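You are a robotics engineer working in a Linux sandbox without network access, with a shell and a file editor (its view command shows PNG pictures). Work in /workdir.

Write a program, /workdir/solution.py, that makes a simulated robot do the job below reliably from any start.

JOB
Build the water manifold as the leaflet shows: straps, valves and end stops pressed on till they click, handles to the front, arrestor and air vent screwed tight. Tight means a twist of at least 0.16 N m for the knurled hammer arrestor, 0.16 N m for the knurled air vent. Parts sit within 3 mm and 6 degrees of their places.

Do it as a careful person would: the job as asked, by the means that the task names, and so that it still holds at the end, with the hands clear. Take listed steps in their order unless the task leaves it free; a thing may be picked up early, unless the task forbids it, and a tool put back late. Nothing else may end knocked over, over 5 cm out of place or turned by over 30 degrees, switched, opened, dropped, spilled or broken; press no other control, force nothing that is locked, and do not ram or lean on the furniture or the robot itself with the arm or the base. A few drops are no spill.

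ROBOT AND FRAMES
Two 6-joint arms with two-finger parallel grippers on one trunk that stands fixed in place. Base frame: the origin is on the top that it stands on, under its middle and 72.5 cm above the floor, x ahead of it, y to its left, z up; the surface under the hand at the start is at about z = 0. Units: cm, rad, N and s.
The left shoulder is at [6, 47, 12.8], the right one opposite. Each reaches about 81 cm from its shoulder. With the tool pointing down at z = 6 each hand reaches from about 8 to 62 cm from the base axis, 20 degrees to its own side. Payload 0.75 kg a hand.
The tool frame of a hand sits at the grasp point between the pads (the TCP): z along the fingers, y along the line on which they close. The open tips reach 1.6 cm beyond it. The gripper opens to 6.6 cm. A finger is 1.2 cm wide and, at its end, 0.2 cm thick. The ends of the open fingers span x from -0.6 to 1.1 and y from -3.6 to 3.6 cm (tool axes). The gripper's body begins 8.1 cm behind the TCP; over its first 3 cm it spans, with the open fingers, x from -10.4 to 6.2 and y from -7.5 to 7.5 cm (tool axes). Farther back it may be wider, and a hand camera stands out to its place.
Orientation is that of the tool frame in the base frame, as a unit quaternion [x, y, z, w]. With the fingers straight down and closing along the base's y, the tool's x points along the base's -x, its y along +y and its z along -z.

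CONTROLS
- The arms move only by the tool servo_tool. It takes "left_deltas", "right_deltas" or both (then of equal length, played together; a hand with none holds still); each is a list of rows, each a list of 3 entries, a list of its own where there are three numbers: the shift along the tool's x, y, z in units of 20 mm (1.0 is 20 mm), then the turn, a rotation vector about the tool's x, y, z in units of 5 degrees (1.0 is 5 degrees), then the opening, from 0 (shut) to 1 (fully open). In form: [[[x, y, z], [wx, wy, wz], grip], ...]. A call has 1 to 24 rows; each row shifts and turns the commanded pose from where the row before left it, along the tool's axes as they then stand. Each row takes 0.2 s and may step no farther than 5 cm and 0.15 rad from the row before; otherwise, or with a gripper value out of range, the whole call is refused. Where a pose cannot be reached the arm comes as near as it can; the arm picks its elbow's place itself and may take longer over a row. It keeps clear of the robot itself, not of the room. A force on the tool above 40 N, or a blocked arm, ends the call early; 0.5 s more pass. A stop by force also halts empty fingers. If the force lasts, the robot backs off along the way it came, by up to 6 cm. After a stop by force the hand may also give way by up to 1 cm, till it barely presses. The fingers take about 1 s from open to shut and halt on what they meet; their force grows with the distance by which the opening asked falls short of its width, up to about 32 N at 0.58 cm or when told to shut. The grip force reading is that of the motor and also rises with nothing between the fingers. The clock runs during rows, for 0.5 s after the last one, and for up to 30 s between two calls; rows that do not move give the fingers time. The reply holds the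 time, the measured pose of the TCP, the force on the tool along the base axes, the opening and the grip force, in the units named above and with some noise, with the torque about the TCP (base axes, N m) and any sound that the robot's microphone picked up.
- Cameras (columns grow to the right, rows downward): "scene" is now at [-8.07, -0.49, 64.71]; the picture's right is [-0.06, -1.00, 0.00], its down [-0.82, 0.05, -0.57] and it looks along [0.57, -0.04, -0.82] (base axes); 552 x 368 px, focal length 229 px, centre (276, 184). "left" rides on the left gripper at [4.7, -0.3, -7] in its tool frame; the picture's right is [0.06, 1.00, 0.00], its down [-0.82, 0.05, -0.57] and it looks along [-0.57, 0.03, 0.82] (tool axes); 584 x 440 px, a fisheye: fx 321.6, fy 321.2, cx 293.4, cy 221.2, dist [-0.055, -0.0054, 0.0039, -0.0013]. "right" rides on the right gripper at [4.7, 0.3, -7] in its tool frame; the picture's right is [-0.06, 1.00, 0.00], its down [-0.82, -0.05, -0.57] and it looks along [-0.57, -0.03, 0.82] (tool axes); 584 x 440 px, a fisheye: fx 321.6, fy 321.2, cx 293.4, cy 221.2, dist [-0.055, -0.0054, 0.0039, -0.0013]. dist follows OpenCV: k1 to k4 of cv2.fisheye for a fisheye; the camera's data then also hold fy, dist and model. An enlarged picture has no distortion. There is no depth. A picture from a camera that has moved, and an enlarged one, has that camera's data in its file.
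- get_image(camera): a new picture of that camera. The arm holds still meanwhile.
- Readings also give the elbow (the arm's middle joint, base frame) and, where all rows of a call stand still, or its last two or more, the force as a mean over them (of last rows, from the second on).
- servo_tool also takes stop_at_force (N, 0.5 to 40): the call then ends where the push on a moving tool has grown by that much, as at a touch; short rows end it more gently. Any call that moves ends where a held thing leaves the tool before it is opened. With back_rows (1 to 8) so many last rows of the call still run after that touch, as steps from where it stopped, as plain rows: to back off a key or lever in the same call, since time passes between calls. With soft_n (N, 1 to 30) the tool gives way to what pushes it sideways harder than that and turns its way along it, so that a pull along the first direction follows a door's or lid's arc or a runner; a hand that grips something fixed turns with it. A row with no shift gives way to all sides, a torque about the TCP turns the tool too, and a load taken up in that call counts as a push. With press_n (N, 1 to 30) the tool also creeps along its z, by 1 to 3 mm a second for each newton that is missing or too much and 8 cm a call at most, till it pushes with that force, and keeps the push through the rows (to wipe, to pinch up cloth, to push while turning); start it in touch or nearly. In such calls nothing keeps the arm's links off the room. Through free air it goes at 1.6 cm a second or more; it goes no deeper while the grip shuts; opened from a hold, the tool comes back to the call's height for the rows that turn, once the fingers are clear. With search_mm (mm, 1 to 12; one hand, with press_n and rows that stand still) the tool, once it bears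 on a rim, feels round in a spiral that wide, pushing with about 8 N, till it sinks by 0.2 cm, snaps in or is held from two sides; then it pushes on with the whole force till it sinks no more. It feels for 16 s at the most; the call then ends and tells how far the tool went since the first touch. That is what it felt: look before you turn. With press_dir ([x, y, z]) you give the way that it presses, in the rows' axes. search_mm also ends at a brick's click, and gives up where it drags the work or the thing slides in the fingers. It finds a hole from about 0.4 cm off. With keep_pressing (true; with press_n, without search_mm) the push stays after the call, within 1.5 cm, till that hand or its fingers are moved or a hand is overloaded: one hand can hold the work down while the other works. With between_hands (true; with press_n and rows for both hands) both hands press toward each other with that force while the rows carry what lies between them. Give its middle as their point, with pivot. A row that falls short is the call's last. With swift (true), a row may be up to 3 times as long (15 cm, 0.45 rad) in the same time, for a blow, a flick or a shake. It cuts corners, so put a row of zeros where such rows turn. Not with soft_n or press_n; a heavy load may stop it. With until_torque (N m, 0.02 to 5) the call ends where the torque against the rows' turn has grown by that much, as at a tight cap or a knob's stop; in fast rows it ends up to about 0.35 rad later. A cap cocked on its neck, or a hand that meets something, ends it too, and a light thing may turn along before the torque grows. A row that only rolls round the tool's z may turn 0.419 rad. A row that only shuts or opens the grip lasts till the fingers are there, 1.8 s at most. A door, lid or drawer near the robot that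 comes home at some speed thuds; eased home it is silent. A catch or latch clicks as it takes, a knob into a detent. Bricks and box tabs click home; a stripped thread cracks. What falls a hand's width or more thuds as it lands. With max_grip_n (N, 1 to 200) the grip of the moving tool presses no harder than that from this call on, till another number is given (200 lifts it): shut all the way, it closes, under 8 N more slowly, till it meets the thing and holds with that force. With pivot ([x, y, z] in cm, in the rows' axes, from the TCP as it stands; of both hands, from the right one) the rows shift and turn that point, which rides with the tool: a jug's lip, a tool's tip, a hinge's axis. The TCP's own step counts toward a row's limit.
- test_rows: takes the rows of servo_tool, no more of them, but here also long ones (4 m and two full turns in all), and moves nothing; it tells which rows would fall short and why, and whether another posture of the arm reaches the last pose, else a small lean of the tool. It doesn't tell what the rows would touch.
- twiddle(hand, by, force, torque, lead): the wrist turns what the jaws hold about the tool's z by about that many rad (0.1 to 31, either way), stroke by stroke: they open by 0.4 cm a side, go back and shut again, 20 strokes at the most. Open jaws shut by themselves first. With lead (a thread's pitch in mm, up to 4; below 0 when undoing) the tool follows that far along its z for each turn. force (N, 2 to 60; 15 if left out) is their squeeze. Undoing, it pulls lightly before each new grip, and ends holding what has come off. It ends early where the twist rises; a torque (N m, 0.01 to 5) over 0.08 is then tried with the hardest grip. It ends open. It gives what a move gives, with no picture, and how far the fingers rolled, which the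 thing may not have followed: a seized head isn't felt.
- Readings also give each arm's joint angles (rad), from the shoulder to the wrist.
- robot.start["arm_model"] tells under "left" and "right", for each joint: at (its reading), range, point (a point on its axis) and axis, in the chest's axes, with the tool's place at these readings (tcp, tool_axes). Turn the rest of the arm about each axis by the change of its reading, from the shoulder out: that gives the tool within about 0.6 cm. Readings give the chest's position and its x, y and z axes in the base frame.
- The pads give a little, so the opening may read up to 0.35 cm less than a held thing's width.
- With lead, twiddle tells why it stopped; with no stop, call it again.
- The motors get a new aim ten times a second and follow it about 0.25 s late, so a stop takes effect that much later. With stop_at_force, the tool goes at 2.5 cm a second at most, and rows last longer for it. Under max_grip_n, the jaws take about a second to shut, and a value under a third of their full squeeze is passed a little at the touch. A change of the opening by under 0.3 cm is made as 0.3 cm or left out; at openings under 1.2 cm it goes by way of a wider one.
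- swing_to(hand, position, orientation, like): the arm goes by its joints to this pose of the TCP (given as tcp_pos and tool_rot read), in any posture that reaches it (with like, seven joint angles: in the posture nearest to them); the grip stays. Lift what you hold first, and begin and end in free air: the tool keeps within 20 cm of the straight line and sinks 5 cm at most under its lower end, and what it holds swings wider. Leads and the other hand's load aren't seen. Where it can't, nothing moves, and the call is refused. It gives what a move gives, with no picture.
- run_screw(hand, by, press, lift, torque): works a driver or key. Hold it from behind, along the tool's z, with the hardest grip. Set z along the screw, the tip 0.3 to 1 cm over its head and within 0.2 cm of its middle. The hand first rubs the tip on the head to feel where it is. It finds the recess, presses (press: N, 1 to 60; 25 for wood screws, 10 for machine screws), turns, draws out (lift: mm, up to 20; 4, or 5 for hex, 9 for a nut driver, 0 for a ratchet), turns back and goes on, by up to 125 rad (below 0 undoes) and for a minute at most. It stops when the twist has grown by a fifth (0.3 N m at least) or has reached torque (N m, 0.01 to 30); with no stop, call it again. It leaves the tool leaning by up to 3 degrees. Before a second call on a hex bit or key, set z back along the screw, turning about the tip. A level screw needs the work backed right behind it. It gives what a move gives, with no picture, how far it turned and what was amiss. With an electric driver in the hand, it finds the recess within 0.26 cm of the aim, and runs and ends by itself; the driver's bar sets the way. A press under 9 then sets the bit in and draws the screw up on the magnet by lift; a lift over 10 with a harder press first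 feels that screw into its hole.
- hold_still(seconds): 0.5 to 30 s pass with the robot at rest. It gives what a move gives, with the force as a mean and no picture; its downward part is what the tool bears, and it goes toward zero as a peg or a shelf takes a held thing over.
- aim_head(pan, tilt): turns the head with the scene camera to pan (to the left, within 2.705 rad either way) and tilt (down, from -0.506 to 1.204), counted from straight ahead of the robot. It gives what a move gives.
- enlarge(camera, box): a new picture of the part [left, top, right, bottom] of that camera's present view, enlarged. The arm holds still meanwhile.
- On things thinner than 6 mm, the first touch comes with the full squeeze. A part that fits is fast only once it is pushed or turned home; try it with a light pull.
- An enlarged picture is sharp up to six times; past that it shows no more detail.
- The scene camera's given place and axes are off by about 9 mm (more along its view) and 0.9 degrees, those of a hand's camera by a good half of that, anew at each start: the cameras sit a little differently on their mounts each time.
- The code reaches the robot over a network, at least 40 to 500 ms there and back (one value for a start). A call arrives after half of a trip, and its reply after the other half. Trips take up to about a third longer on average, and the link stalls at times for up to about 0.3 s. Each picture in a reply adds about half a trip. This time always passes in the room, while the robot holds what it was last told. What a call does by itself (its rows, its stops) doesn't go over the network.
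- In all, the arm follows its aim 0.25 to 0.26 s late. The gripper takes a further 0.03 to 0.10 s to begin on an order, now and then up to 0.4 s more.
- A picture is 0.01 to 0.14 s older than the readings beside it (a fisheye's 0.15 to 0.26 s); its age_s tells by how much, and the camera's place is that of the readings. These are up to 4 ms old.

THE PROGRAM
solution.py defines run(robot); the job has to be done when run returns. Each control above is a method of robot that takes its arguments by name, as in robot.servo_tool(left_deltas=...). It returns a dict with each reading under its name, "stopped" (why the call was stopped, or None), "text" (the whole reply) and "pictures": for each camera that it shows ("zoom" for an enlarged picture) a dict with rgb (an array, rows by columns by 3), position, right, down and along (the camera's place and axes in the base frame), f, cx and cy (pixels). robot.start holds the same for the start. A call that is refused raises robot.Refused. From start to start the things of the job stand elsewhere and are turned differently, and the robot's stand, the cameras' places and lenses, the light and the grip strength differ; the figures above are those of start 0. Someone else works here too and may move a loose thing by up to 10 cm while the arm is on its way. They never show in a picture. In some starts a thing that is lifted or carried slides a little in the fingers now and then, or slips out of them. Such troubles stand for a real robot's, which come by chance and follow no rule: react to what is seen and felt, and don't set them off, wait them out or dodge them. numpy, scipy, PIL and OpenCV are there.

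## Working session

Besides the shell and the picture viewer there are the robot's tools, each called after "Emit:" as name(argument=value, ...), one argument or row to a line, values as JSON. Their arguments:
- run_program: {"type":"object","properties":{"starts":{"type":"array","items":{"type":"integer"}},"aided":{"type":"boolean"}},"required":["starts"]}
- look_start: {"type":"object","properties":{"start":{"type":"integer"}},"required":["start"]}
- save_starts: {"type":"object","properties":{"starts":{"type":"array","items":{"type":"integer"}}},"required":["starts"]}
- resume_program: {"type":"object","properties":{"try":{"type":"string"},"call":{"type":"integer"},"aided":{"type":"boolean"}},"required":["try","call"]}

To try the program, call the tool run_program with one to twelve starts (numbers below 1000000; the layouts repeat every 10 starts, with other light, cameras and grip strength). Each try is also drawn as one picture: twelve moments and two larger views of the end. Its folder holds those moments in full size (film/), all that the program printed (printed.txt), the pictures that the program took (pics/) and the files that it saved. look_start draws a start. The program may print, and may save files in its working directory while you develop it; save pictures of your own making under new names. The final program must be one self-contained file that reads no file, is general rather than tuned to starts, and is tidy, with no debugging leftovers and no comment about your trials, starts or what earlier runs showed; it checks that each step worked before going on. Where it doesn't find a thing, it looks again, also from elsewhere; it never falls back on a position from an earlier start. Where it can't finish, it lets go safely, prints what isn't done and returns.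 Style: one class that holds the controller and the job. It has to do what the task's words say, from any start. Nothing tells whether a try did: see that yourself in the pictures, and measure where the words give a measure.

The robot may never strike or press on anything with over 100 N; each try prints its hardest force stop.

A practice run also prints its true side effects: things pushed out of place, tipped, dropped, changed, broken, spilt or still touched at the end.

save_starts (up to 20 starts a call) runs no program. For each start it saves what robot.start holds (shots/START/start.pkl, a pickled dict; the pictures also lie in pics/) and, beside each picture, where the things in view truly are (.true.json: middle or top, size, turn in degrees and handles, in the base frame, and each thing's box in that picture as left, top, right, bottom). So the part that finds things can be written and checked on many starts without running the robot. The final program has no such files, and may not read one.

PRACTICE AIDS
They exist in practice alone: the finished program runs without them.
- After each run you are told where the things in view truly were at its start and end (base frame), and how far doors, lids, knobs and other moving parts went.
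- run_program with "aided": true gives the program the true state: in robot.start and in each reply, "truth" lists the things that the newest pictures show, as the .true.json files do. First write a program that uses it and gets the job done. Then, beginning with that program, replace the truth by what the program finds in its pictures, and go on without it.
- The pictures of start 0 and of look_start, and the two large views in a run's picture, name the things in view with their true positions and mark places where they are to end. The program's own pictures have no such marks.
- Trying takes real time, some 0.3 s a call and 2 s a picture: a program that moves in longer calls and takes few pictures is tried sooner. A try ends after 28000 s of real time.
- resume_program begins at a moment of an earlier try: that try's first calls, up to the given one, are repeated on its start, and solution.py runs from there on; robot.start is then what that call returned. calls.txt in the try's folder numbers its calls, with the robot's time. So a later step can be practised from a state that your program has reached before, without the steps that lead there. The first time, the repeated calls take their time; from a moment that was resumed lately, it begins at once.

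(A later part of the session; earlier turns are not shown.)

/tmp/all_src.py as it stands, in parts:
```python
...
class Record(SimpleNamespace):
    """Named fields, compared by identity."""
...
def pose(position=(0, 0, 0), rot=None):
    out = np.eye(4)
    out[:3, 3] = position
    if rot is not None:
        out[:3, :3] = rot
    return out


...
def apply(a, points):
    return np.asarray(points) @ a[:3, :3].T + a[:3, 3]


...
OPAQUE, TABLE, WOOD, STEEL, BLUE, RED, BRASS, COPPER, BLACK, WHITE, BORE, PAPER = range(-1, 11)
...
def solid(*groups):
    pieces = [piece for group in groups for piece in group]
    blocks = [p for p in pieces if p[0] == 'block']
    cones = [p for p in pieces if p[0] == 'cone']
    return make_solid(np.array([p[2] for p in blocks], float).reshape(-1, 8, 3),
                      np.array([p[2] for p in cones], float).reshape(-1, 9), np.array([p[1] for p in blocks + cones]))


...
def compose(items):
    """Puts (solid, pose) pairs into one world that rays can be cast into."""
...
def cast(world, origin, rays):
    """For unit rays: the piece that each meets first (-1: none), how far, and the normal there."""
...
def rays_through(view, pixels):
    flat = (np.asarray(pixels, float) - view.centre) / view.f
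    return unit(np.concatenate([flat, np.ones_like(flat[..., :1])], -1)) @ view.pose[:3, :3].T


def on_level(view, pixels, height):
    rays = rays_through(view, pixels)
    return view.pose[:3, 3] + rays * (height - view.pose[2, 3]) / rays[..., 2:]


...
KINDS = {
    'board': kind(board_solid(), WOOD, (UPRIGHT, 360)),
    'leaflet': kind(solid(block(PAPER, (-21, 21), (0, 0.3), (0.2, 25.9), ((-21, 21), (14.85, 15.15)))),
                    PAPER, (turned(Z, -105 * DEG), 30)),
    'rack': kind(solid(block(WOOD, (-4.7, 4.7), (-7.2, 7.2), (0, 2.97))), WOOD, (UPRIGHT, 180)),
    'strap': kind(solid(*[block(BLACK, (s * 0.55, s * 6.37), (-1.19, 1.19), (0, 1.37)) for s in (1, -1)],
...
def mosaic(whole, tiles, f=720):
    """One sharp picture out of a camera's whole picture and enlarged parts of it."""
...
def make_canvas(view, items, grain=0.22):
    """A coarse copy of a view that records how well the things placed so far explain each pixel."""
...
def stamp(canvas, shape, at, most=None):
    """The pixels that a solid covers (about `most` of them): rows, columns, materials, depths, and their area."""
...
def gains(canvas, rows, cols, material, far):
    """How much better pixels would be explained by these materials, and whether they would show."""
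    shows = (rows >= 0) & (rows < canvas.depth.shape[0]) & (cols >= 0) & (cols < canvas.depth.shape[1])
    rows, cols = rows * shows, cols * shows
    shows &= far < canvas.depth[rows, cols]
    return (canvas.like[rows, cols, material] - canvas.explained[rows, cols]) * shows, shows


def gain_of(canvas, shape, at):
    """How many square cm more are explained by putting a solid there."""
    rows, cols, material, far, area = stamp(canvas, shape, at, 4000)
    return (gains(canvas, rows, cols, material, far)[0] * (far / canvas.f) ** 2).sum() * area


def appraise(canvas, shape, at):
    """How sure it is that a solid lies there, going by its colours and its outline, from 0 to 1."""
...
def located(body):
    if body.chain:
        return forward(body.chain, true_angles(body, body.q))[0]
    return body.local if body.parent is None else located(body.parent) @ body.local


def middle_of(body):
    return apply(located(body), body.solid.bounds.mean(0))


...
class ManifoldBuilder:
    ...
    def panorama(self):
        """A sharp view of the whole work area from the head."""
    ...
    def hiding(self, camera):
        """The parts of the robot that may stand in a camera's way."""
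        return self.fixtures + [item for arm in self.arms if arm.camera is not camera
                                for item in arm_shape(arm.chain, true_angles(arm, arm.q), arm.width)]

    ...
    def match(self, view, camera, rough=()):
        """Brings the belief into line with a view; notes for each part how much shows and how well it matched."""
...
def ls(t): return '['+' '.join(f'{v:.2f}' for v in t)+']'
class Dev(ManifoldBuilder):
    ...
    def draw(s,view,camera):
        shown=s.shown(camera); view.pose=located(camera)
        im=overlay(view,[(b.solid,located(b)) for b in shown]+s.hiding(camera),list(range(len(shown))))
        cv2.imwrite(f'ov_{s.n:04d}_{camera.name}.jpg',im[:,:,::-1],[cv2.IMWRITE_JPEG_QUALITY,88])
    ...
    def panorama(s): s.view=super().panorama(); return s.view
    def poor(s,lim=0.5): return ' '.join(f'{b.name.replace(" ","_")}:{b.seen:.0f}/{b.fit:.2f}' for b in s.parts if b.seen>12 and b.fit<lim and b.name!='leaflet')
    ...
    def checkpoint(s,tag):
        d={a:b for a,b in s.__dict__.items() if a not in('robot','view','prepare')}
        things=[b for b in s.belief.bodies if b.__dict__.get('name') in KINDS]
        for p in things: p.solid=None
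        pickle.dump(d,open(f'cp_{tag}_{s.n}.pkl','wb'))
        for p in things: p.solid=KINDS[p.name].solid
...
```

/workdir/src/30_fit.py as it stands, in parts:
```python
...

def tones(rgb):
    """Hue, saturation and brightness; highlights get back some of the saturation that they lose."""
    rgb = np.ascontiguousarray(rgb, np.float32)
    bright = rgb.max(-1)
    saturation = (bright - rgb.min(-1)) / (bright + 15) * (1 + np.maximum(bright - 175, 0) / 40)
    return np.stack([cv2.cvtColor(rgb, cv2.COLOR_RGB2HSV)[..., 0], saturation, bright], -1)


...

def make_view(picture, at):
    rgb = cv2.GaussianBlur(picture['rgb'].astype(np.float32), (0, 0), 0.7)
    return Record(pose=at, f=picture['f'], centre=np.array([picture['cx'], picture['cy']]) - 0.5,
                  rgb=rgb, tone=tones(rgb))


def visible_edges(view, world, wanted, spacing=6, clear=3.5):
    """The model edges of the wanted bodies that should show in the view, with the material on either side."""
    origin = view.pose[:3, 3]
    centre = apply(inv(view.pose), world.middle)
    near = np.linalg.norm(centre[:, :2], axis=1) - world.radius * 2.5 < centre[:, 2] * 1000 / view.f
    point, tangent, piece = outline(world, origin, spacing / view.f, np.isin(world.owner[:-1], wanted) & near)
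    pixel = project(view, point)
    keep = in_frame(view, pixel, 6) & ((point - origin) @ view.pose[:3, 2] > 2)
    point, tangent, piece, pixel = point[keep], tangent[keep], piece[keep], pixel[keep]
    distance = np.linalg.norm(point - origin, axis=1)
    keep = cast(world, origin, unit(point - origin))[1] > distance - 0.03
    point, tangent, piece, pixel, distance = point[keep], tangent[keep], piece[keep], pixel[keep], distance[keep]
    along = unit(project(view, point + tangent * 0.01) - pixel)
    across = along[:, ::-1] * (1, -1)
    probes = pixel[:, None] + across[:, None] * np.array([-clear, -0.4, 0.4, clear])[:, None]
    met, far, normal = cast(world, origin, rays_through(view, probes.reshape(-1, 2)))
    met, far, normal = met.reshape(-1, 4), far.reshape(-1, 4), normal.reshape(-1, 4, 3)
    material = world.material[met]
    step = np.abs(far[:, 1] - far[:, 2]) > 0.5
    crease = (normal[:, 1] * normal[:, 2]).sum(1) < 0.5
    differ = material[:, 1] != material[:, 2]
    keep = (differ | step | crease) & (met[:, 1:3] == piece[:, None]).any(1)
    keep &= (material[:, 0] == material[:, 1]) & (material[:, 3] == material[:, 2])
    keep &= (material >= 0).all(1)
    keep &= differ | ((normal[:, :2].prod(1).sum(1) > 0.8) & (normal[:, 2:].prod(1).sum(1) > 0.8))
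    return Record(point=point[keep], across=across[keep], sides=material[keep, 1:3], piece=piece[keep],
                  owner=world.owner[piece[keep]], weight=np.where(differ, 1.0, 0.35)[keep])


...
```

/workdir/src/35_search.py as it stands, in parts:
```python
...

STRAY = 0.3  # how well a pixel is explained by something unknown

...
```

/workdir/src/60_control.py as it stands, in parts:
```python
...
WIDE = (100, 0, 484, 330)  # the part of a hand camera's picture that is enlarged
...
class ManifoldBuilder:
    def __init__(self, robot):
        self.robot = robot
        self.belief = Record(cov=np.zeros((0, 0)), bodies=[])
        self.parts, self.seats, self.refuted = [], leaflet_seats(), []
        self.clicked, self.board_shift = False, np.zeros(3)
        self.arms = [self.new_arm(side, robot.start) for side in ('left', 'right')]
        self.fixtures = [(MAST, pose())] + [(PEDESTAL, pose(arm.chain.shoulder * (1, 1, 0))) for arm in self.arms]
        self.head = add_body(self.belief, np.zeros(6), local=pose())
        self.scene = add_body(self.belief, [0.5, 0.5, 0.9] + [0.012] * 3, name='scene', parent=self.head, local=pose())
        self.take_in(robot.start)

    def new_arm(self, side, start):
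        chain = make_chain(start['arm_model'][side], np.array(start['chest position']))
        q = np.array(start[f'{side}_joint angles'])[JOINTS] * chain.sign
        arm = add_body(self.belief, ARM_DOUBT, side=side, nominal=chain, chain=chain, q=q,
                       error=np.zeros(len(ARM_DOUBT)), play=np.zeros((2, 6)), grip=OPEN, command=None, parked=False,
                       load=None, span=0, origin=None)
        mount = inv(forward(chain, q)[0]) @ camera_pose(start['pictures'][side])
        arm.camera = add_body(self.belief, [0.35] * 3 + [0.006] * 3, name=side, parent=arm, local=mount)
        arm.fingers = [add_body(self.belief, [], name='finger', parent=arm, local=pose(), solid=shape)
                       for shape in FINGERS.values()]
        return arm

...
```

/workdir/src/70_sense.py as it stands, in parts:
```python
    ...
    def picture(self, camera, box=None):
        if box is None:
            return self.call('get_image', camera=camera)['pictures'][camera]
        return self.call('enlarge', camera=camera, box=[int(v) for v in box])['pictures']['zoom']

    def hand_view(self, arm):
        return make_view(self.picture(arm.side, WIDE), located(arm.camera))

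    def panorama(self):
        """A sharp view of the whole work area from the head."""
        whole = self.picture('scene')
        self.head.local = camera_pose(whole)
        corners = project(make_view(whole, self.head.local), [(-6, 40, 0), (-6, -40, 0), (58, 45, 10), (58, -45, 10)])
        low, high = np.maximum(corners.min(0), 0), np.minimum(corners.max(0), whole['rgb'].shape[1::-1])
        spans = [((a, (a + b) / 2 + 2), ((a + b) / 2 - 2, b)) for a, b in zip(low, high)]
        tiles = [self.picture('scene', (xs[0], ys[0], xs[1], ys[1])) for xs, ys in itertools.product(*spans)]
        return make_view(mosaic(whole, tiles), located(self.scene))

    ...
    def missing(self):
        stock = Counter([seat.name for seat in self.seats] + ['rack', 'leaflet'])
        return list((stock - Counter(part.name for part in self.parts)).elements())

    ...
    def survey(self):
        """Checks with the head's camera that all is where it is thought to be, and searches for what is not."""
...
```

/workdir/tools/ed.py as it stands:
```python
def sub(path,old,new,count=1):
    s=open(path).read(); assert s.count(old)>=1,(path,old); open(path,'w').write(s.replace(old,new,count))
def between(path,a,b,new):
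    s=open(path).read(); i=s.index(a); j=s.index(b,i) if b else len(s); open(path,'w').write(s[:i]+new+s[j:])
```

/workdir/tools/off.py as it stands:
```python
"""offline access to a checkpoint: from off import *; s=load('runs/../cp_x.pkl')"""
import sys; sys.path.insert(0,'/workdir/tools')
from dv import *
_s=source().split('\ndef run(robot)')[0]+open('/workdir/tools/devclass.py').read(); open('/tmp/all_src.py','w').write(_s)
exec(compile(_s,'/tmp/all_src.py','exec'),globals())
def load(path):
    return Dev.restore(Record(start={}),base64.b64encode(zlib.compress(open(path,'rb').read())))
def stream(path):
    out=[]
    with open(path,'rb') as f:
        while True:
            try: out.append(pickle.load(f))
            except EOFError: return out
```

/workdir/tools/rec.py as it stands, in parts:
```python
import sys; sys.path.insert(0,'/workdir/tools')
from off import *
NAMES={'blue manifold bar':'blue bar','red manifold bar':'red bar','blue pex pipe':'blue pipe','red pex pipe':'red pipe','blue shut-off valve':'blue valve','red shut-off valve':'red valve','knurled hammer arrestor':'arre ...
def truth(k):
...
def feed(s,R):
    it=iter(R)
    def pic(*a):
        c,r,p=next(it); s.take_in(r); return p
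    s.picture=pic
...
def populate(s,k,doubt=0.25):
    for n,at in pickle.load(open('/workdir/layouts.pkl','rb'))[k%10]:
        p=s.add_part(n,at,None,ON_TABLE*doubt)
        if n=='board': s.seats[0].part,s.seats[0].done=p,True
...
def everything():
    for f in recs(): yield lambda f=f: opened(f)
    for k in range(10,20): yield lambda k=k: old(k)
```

```bash
cd /workdir && cat > /tmp/e.py <<'E'
import sys; sys.path.insert(0,'/workdir/tools')
from ed import *
between('src/30_fit.py','def make_view','def visible_edges','''def make_view(picture, at):
    return Record(pose=at, f=picture['f'], centre=np.array([picture['cx'], picture['cy']]) - 0.5,
                  rgb=cv2.GaussianBlur(picture['rgb'].astype(np.float32), (0, 0), 0.7))


def balanced(view, camera):
    """Evens out a camera's colour cast, learnt from its first view, and each view's exposure, going by the table."""
    pixels = np.stack(np.meshgrid(*(np.arange(0, size, 6) for size in view.rgb.shape[1::-1])), -1)
    rgb, spot = view.rgb[::6, ::6], on_level(view, pixels, 0)
    rgb = rgb[(np.abs(spot[..., :2] - (26, 0)) < (28, 44)).all(-1) & (rgb[..., 1] > 55)]
    tints = rgb / rgb[:, 1:2]
    if camera.tint is None:
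        camera.tint = TABLE_COLOUR / TABLE_COLOUR[1]
        for span in (0.2, 0.1, 0.06, 0.04):
            near = np.abs(tints - camera.tint).max(1) < span
            camera.tint = np.median(tints[near], 0) if near.any() else camera.tint
    near = np.abs(tints - camera.tint).max(1) < 0.035
    if near.sum() > 0.06 * pixels[..., 0].size:
        camera.gain = (TABLE_COLOUR[1] / np.median(rgb[near, 1])) ** 0.7
    view.rgb *= TABLE_COLOUR / TABLE_COLOUR[1] / camera.tint * camera.gain
    view.tone = tones(view.rgb)
    return view


''')
sub('src/30_fit.py','\n\ndef tones','TABLE_COLOUR = np.array([113, 124, 112], np.float32)\n\n\ndef tones')
sub('src/60_control.py',"name='scene', parent=self.head, local=pose())","name='scene', parent=self.head, local=pose(),\n                              tint=None, gain=1)")
sub('src/60_control.py',"name=side, parent=arm, local=mount)","name=side, parent=arm, local=mount,\n                              tint=None, gain=1)")
sub('src/70_sense.py',"return make_view(self.picture(arm.side, WIDE), located(arm.camera))","return balanced(make_view(self.picture(arm.side, WIDE), located(arm.camera)), arm.camera)")
sub('src/70_sense.py',"return make_view(mosaic(whole, tiles), located(self.scene))","return balanced(make_view(mosaic(whole, tiles), located(self.scene)), self.scene)")
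E
python3 /tmp/e.py; sed -n 1,14p src/30_fit.py
cat > tools/rec_survey.py <<'E'
from rec import *
LAY=pickle.load(open('/workdir/layouts.pkl','rb'))
def judge(s,k):
    T=[(n,at) for n,at in LAY[k%10]]; mid=lambda n,at: apply(at,KINDS[n].solid.bounds.mean(0))
    off=middle_of(s.board)-mid(*[t for t in T if t[0]=='board'][0]) if s.board else 0; bad=[]; used=set()
    for p in s.parts:
        if p.name=='leaflet': continue
        c=[(np.linalg.norm(mid(n,at)+off-middle_of(p)),i,at) for i,(n,at) in enumerate(T) if n==p.name and i not in used]
        d,i,at=min(c,key=lambda x:x[0]); L=located(p)
        ang=math.degrees(math.acos(np.clip(L[:3,2]@at[:3,2],-1,1))); yaw=math.degrees(math.acos(np.clip(L[:3,1]@at[:3,1],-1,1)))
        wrong=d>1.3 or (ang>20 and not('valve' in p.name and ang>160)) or (yaw>20 and p.name.split()[-1] in('valve','bar','board'))
        if d<1.3: used.add(i)
        if wrong or p.fit<0.45: bad.append(f'{"WRONG " if wrong else ""}{p.name}{ls(middle_of(p)[:2])} d{d:.1f} a{ang:.0f} y{yaw:.0f} {p.seen:.0f}/{p.fit:.2f}')
    return ' ; '.join(bad)
if __name__=='__main__':
  G=list(everything())
  for get in G[int(sys.argv[1])::2]:
    k,st,R=get()
    if len(sys.argv)>2 and str(k) not in sys.argv[2:]: continue
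    s=Dev(Record(start=st)); feed(s,R[:5]); s.n=k; t0=time.time(); s.survey(); del s.picture
    print(k,f'{time.time()-t0:.0f}s',s.scene.tint,f'{s.scene.gain:.2f} missing',s.missing(),'|',judge(s,k),flush=True)
    s.checkpoint('S')
E
cd tools; export OMP_NUM_THREADS=1; (python3 rec_survey.py 0 > /tmp/s0.txt 2>&1 &  python3 rec_survey.py 1 > /tmp/s1.txt 2>&1; wait); cat /tmp/s0.txt /tmp/s1.txt
```

```text
# ---------------------------------------------------------------- matching models to pictures

# Per material, from TABLE to PAPER: the middle and half range of its hue, its saturations and its brightnesses.
LOOKS = np.array([(0, 180, 0, 0.19, 78, 195), (36, 8, 0.21, 0.52, 35, 205), (0, 180, 0, 0.2, 45, 999),
                  (216, 14, 0.3, 9, 12, 999), (3, 8, 0.3, 9, 15, 999), (43, 9, 0.5, 9, 25, 999),
                  (22, 9, 0.48, 9, 20, 999), (0, 180, 0, 0.22, 0, 62), (0, 180, 0, 0.24, 95, 999),
                  (0, 180, 0, 9, 0, 48), (0, 180, 0, 9, 0, 999)], np.float32)
TABLE_COLOUR = np.array([113, 124, 112], np.float32)


def tones(rgb):
    """Hue, saturation and brightness; highlights get back some of the saturation that they lose."""
100 21s [0.99 1.   0.81] 0.97 missing ['vent'] | 
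102 16s [0.91 1.   0.91] 0.95 missing [] | 
104 27s [0.93 1.   0.85] 1.01 missing [] | 
106 24s [0.92 1.   0.87] 1.10 missing [] | 
108 26s [0.97 1.   0.89] 1.10 missing [] | 
10 19s [0.89 1.   0.9 ] 0.89 missing [] | 
12 21s [0.93 1.   0.93] 0.99 missing [] | WRONG strap[7.31 -19.29] d36.2 a0 y86 43/0.60
14 27s [0.91 1.   0.91] 1.00 missing [] | 
16 24s [0.97 1.   0.91] 0.92 missing [] | 
18 18s [0.9  1.   0.89] 1.02 missing [] | 
101 19s [0.9  1.   0.88] 0.89 missing [] | 
103 21s [0.89 1.   0.93] 1.00 missing [] | 
105 29s [0.94 1.   0.9 ] 1.12 missing ['vent'] | 
7 24s [0.93 1.   0.92] 0.90 missing ['vent'] | WRONG end stop[65.39 -41.80] d47.9 a0 y0 19/0.47
109 26s [0.95 1.   0.85] 0.97 missing ['vent', 'blue valve'] | WRONG blue valve[66.64 -41.97] d79.0 a0 y158 22/0.49
11 26s [0.95 1.   0.92] 0.84 missing ['end stop'] | 
13 28s [0.9  1.   0.87] 0.98 missing [] | 
15 37s [0.88 1.   0.88] 1.22 missing ['vent', 'blue valve', 'blue valve', 'blue valve', 'red valve', 'blue pipe', 'red pipe', 'rack'] | WRONG red pipe[58.98 29.77] d7.5 a90 y61 26/0.76 ; WRONG blue pipe[54.04 35.67] d5.4 a90 y53 26/0.74 ; WRONG blue pipe[59.96 35.39] d8.1 a90 y58 24/0.74 ; WRONG blue pipe[48.32 36.10] d5.3 a90 y51 29/0.64
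17 21s [0.93 1.   0.92] 0.93 missing [] | 
19 21s [0.91 1.   0.9 ] 0.99 missing ['blue valve'] | WRONG end stop[66.58 -42.70] d45.3 a90 y35 16/0.58 ; WRONG vent[17.12 -31.40] d19.4 a90 y125 54/0.43
```

```bash
cd /workdir && cat > tools/crop.py <<'E'
import sys,cv2,numpy as np
# crop.py out cols scale l,t,r,b files
out,cols,sc=sys.argv[1],int(sys.argv[2]),float(sys.argv[3]); l,t,r,b=map(int,sys.argv[4].split(','))
ims=[]
for f in sys.argv[5:]:
    i=cv2.imread(f)[t:b,l:r]; i=cv2.resize(i,None,fx=sc,fy=sc,interpolation=cv2.INTER_CUBIC if sc>1 else cv2.INTER_AREA); cv2.putText(i,f.split('/')[-1][:-4],(3,12),0,0.4,(0,255,255),1); ims.append(i)
h=max(i.shape[0] for i in ims); w=max(i.shape[1] for i in ims); M=np.zeros(((len(ims)+cols-1)//cols*h,cols*w,3),np.uint8)
for k,i in enumerate(ims): M[k//cols*h:k//cols*h+i.shape[0],k%cols*w:k%cols*w+i.shape[1]]=i
cv2.imwrite(out,M)
E
python3 tools/crop.py /tmp/a.png 2 0.85 350,280,1450,920 /tmp/rec/ov_0015_scene.jpg /tmp/rec/ov_0012_scene.jpg /tmp/rec/ov_0019_scene.jpg /tmp/rec/ov_0011_scene.jpg
```

```text
(no output)
```

View /tmp/a.png

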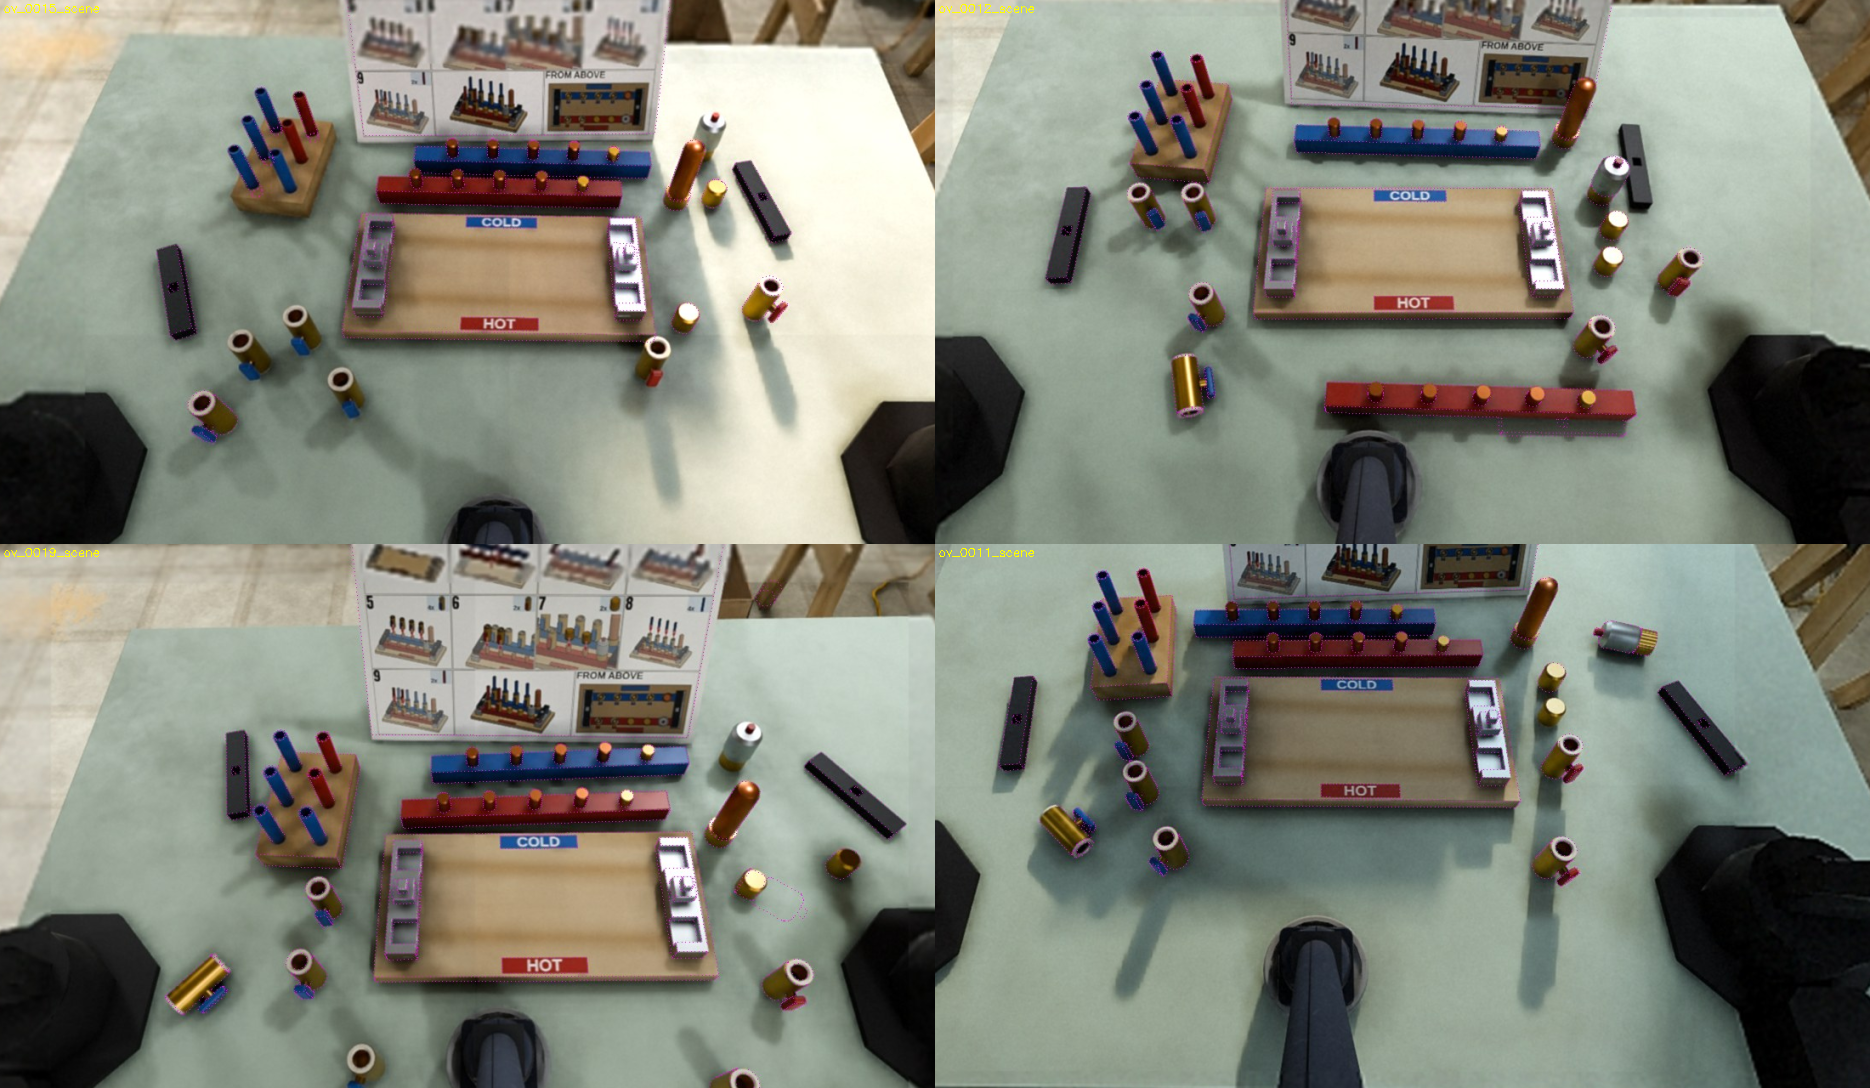

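```bash
cd /workdir/tools && cat > rec_true.py <<'E'
"""registers the true layout to every recorded view; saves views + poses to /tmp/rec/true_K.pkl"""
from rec import *
for get in list(everything())[int(sys.argv[1])::2]:
    k,st,R=get(); s=Dev(Record(start=st)); s.n=k; populate(s,k); feed(s,R); v=s.panorama(); s.match(v,s.scene,[[p for p in s.parts if p.name!='leaflet']]); s.match(v,s.scene)
    print(k,s.poor(0.55),flush=True); s.draw(v,s.scene)
    v.tone=None
    pickle.dump((v,[(p.name,located(p)) for p in s.parts],s.hiding(s.scene)),open(f'true_{k}.pkl','wb'))
E
export OMP_NUM_THREADS=1; (python3 rec_true.py 0 > /tmp/s0.txt 2>&1 &  python3 rec_true.py 1 > /tmp/s1.txt 2>&1; wait); cat /tmp/s0.txt /tmp/s1.txt; ls -la /tmp/rec/true_10.pkl; df -h /tmp | tail -1
```

```text
100 
102 
104 
106 
108 
10 
12 
14 
16 
18 
101 
103 
105 
7 
109 
11 
13 
15 
17 
19 
-rw-r--r-- 1 agent agent 20277679 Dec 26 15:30 /tmp/rec/true_10.pkl
/dev/vda        252G  3.5G   78G   5% /
```

```bash
cd /workdir/tools && cat > rec_score.py <<'E'
from rec import *
import copy
KS=[100,101,102,103,104,105,106,7,108,109]+list(range(10,20))
def true(k):
    v,P,H=pickle.load(open(f'true_{k}.pkl','rb')); v.tone=tones(v.rgb); return v,P,H
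def clone(c):
    c=copy.copy(c); c.items=list(c.items)
    for a in('depth','material','explained'): setattr(c,a,getattr(c,a).copy())
    return c
if __name__=='__main__':
  rows={}
  for k in KS:
    v,P,H=true(k); big=[(KINDS[n].solid,at) for n,at in P if n in('board','blue bar','red bar','rack','leaflet') or 'pipe' in n]
    c=make_canvas(v,H+big); c0=make_canvas(v,H)
    for n,at in P:
        if 'pipe' in n or n=='leaflet': continue
        cc=c0 if n in('board','blue bar','red bar','rack') else c; sh=KINDS[n].solid
        r,cl,m,far,_=stamp(cc,sh,at,4000); shows=gains(cc,r,cl,m,far)[1]; tel=shows&~np.isin(m,(STEEL,WHITE))
        col=cc.like[r,cl,m][tel].mean(); a=appraise(cc,sh,at)
        rows.setdefault(n.replace('blue ','').replace('red ','')+('L' if at[2,2]<0.5 else ''),[]).append((a,col,a/col,gain_of(cc,sh,at),k))
  for n,x in rows.items():
    x=np.array(sorted(x)); print(n,len(x),'median',np.median(x,0)[:4],'min gain',x[:,3].min().round(2),x[x[:,3].argmin(),4])
    print('    ',' '.join(f'({k:.0f}: {a:.2f}={c:.2f}*{o:.2f} g{g:.1f})' for a,c,o,g,k in x[:6]))
E
OMP_NUM_THREADS=1 python3 rec_score.py
```

```text
board 20 median [  0.98   0.98   1.   304.94] min gain 133.7 11.0
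     (11: 0.87=0.91*0.96 g133.7) (103: 0.97=0.97*1.00 g306.3) (102: 0.97=0.97*1.00 g297.8) (14: 0.97=0.97*1.00 g299.5) (17: 0.97=0.97*1.00 g329.2) (16: 0.97=0.97*1.00 g276.5)
bar 40 median [ 0.88  0.94  0.96 80.25] min gain 61.06 14.0
     (11: 0.64=0.94*0.68 g80.2) (105: 0.65=0.96*0.68 g83.8) (108: 0.66=0.96*0.69 g80.3) (13: 0.67=0.96*0.69 g82.0) (15: 0.68=0.96*0.70 g83.9) (14: 0.69=0.96*0.71 g82.0)
rack 20 median [ 0.6   0.69  0.86 52.62] min gain 45.3 101.0
     (16: 0.51=0.67*0.75 g49.2) (108: 0.52=0.65*0.80 g46.8) (11: 0.54=0.66*0.82 g48.4) (106: 0.54=0.66*0.82 g49.1) (101: 0.56=0.66*0.85 g45.3) (13: 0.56=0.66*0.85 g49.4)
strap 40 median [ 0.99  0.99  1.   29.29] min gain 15.55 18.0
     (18: 0.82=0.82*1.00 g15.6) (12: 0.90=0.90*1.00 g19.2) (102: 0.93=0.93*1.00 g22.7) (15: 0.94=0.94*1.00 g23.6) (7: 0.95=0.95*1.00 g34.3) (108: 0.96=0.96*1.00 g31.2)
arrestor 18 median [ 0.92  0.92  1.   16.94] min gain 8.11 12.0
     (11: 0.87=0.87*1.00 g17.2) (10: 0.88=0.88*1.00 g16.0) (109: 0.90=0.90*1.00 g14.4) (16: 0.90=0.90*1.00 g16.9) (101: 0.90=0.90*1.00 g17.7) (106: 0.91=0.91*1.00 g17.2)
valve 106 median [0.83 0.83 1.   6.73] min gain 1.76 19.0
     (19: 0.57=0.57*1.00 g1.8) (109: 0.66=0.66*1.00 g3.2) (11: 0.72=0.76*0.94 g5.0) (102: 0.72=0.72*1.00 g4.7) (16: 0.73=0.73*1.00 g5.1) (102: 0.74=0.74*1.00 g5.3)
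end stop 40 median [0.82 0.82 1.   5.06] min gain 0.79 11.0
     (103: 0.36=0.46*0.78 g1.6) (13: 0.37=0.50*0.75 g2.1) (11: 0.42=0.51*0.83 g0.8) (11: 0.46=0.53*0.87 g1.7) (104: 0.50=0.64*0.78 g4.4) (16: 0.62=0.62*1.00 g2.9)
vent 18 median [0.76 0.76 1.   2.97] min gain 0.13 105.0
     (15: 0.48=0.48*1.00 g0.8) (105: 0.48=0.48*1.00 g0.1) (12: 0.66=0.66*1.00 g1.6) (109: 0.72=0.72*1.00 g3.3) (18: 0.74=0.74*1.00 g3.2) (106: 0.75=0.75*1.00 g3.5)
valveL 14 median [ 0.9   0.91  1.   12.63] min gain 11.2 16.0
     (19: 0.77=0.92*0.83 g16.0) (108: 0.79=0.93*0.86 g12.4) (109: 0.80=0.93*0.86 g17.1) (18: 0.84=0.93*0.91 g12.3) (11: 0.86=0.91*0.95 g12.4) (104: 0.89=0.89*1.00 g12.4)
ventL 2 median [0.85 0.85 1.   5.13] min gain 4.53 11.0
     (11: 0.84=0.84*1.00 g4.5) (101: 0.86=0.86*1.00 g5.7)
arrestorL 2 median [ 0.85  0.86  0.98 19.92] min gain 19.91 17.0
     (7: 0.82=0.85*0.97 g19.9) (17: 0.87=0.88*1.00 g19.9)
```

```bash
cd /workdir/tools && cat > rec_col.py <<'E'
from rec_score import *
out={}
for k in KS:
    v,P,H=true(k); items=[(KINDS[n].solid,at) for n,at in P]+H; w=compose(items)
    g=np.stack(np.meshgrid(np.arange(200,min(1380,v.rgb.shape[1]),2),np.arange(200,min(950,v.rgb.shape[0]),2)),-1); rays=rays_through(v,g)
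    met=np.concatenate([cast(w,v.pose[:3,3],r)[0] for r in np.array_split(rays.reshape(-1,3),12)]).reshape(g.shape[:2])
    mat=w.material[met]; own=np.array([n for n,_ in P]+['x']*len(items))[w.owner[met]]
    Q=on_level(v,g,0); mat[(mat==TABLE)&~((Q[...,0]>-5)&(Q[...,0]<55)&(np.abs(Q[...,1])<42))]=-1
    mat=np.where((own=='rack'),20,np.where((own=='vent')&(mat==STEEL),21,mat))
    rgb=v.rgb[g[...,1],g[...,0]]; D={}
    for m in np.unique(mat):
        mask=cv2.erode((mat==m).astype(np.uint8),np.ones((2,2) if m==WHITE else (3,3)))>0
        if m>=0 and mask.any(): x=rgb[mask]; D[m]=x[::len(x)//3000+1]
    out[k]=D
pickle.dump(out,open('col.pkl','wb'))
E
OMP_NUM_THREADS=1 python3 rec_col.py; cat > /tmp/p.py <<'E'
import pickle,numpy as np,cv2
D=pickle.load(open('/tmp/rec/col.pkl','rb'))
names={0:'TABLE',1:'WOOD',20:'rack',2:'STEEL',21:'vent',3:'BLUE',4:'RED',5:'BRASS',6:'COPPER',7:'BLACK',8:'WHITE',9:'BORE'}
ims=[]
for m,n in names.items():
    x=np.concatenate([d[m] for d in D.values() if m in d]).astype(np.float32)
    v=x.max(1); s=(v-x.min(1))/(v+15); h=cv2.cvtColor(x[None],cv2.COLOR_RGB2HSV)[0,:,0]
    im=np.full((520,300,3),255,np.uint8); idx=np.random.permutation(len(x))[:12000]
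    hh=(h+60)%360
    for i in idx:
        c=tuple(int(t) for t in np.clip(x[i,::-1]*0.8,0,255))
        cv2.circle(im,(int(v[i]),int(250-250*s[i])),0,(0,0,0)); cv2.circle(im,(int(v[i]),int(515-(hh[i]*(2 if m in(1,20,4,5,6) else 0.7)))),0,(0,0,200))
    for t in range(0,300,50): cv2.line(im,(t,0),(t,520),(200,200,200))
    for t in range(0,260,50): cv2.line(im,(0,t),(300,t),(200,200,200))
    for t in (range(-20,61,20) if m in(1,20,4,5,6) else range(0,300,60)): y=int(515-(t+60)*(2 if m in(1,20,4,5,6) else 0.7)); cv2.line(im,(0,y),(300,y),(200,200,200)); cv2.putText(im,str(t),(270,y),0,0.35,(0,0,0))
    cv2.putText(im,n,(5,14),0,0.5,(255,0,0)); im[:,-1]=0; ims.append(im)
cv2.imwrite('/tmp/a.png',np.vstack([np.hstack(ims[:6]),np.hstack(ims[6:])]))
E
python3 /tmp/p.py
```

```text
(no output)
```

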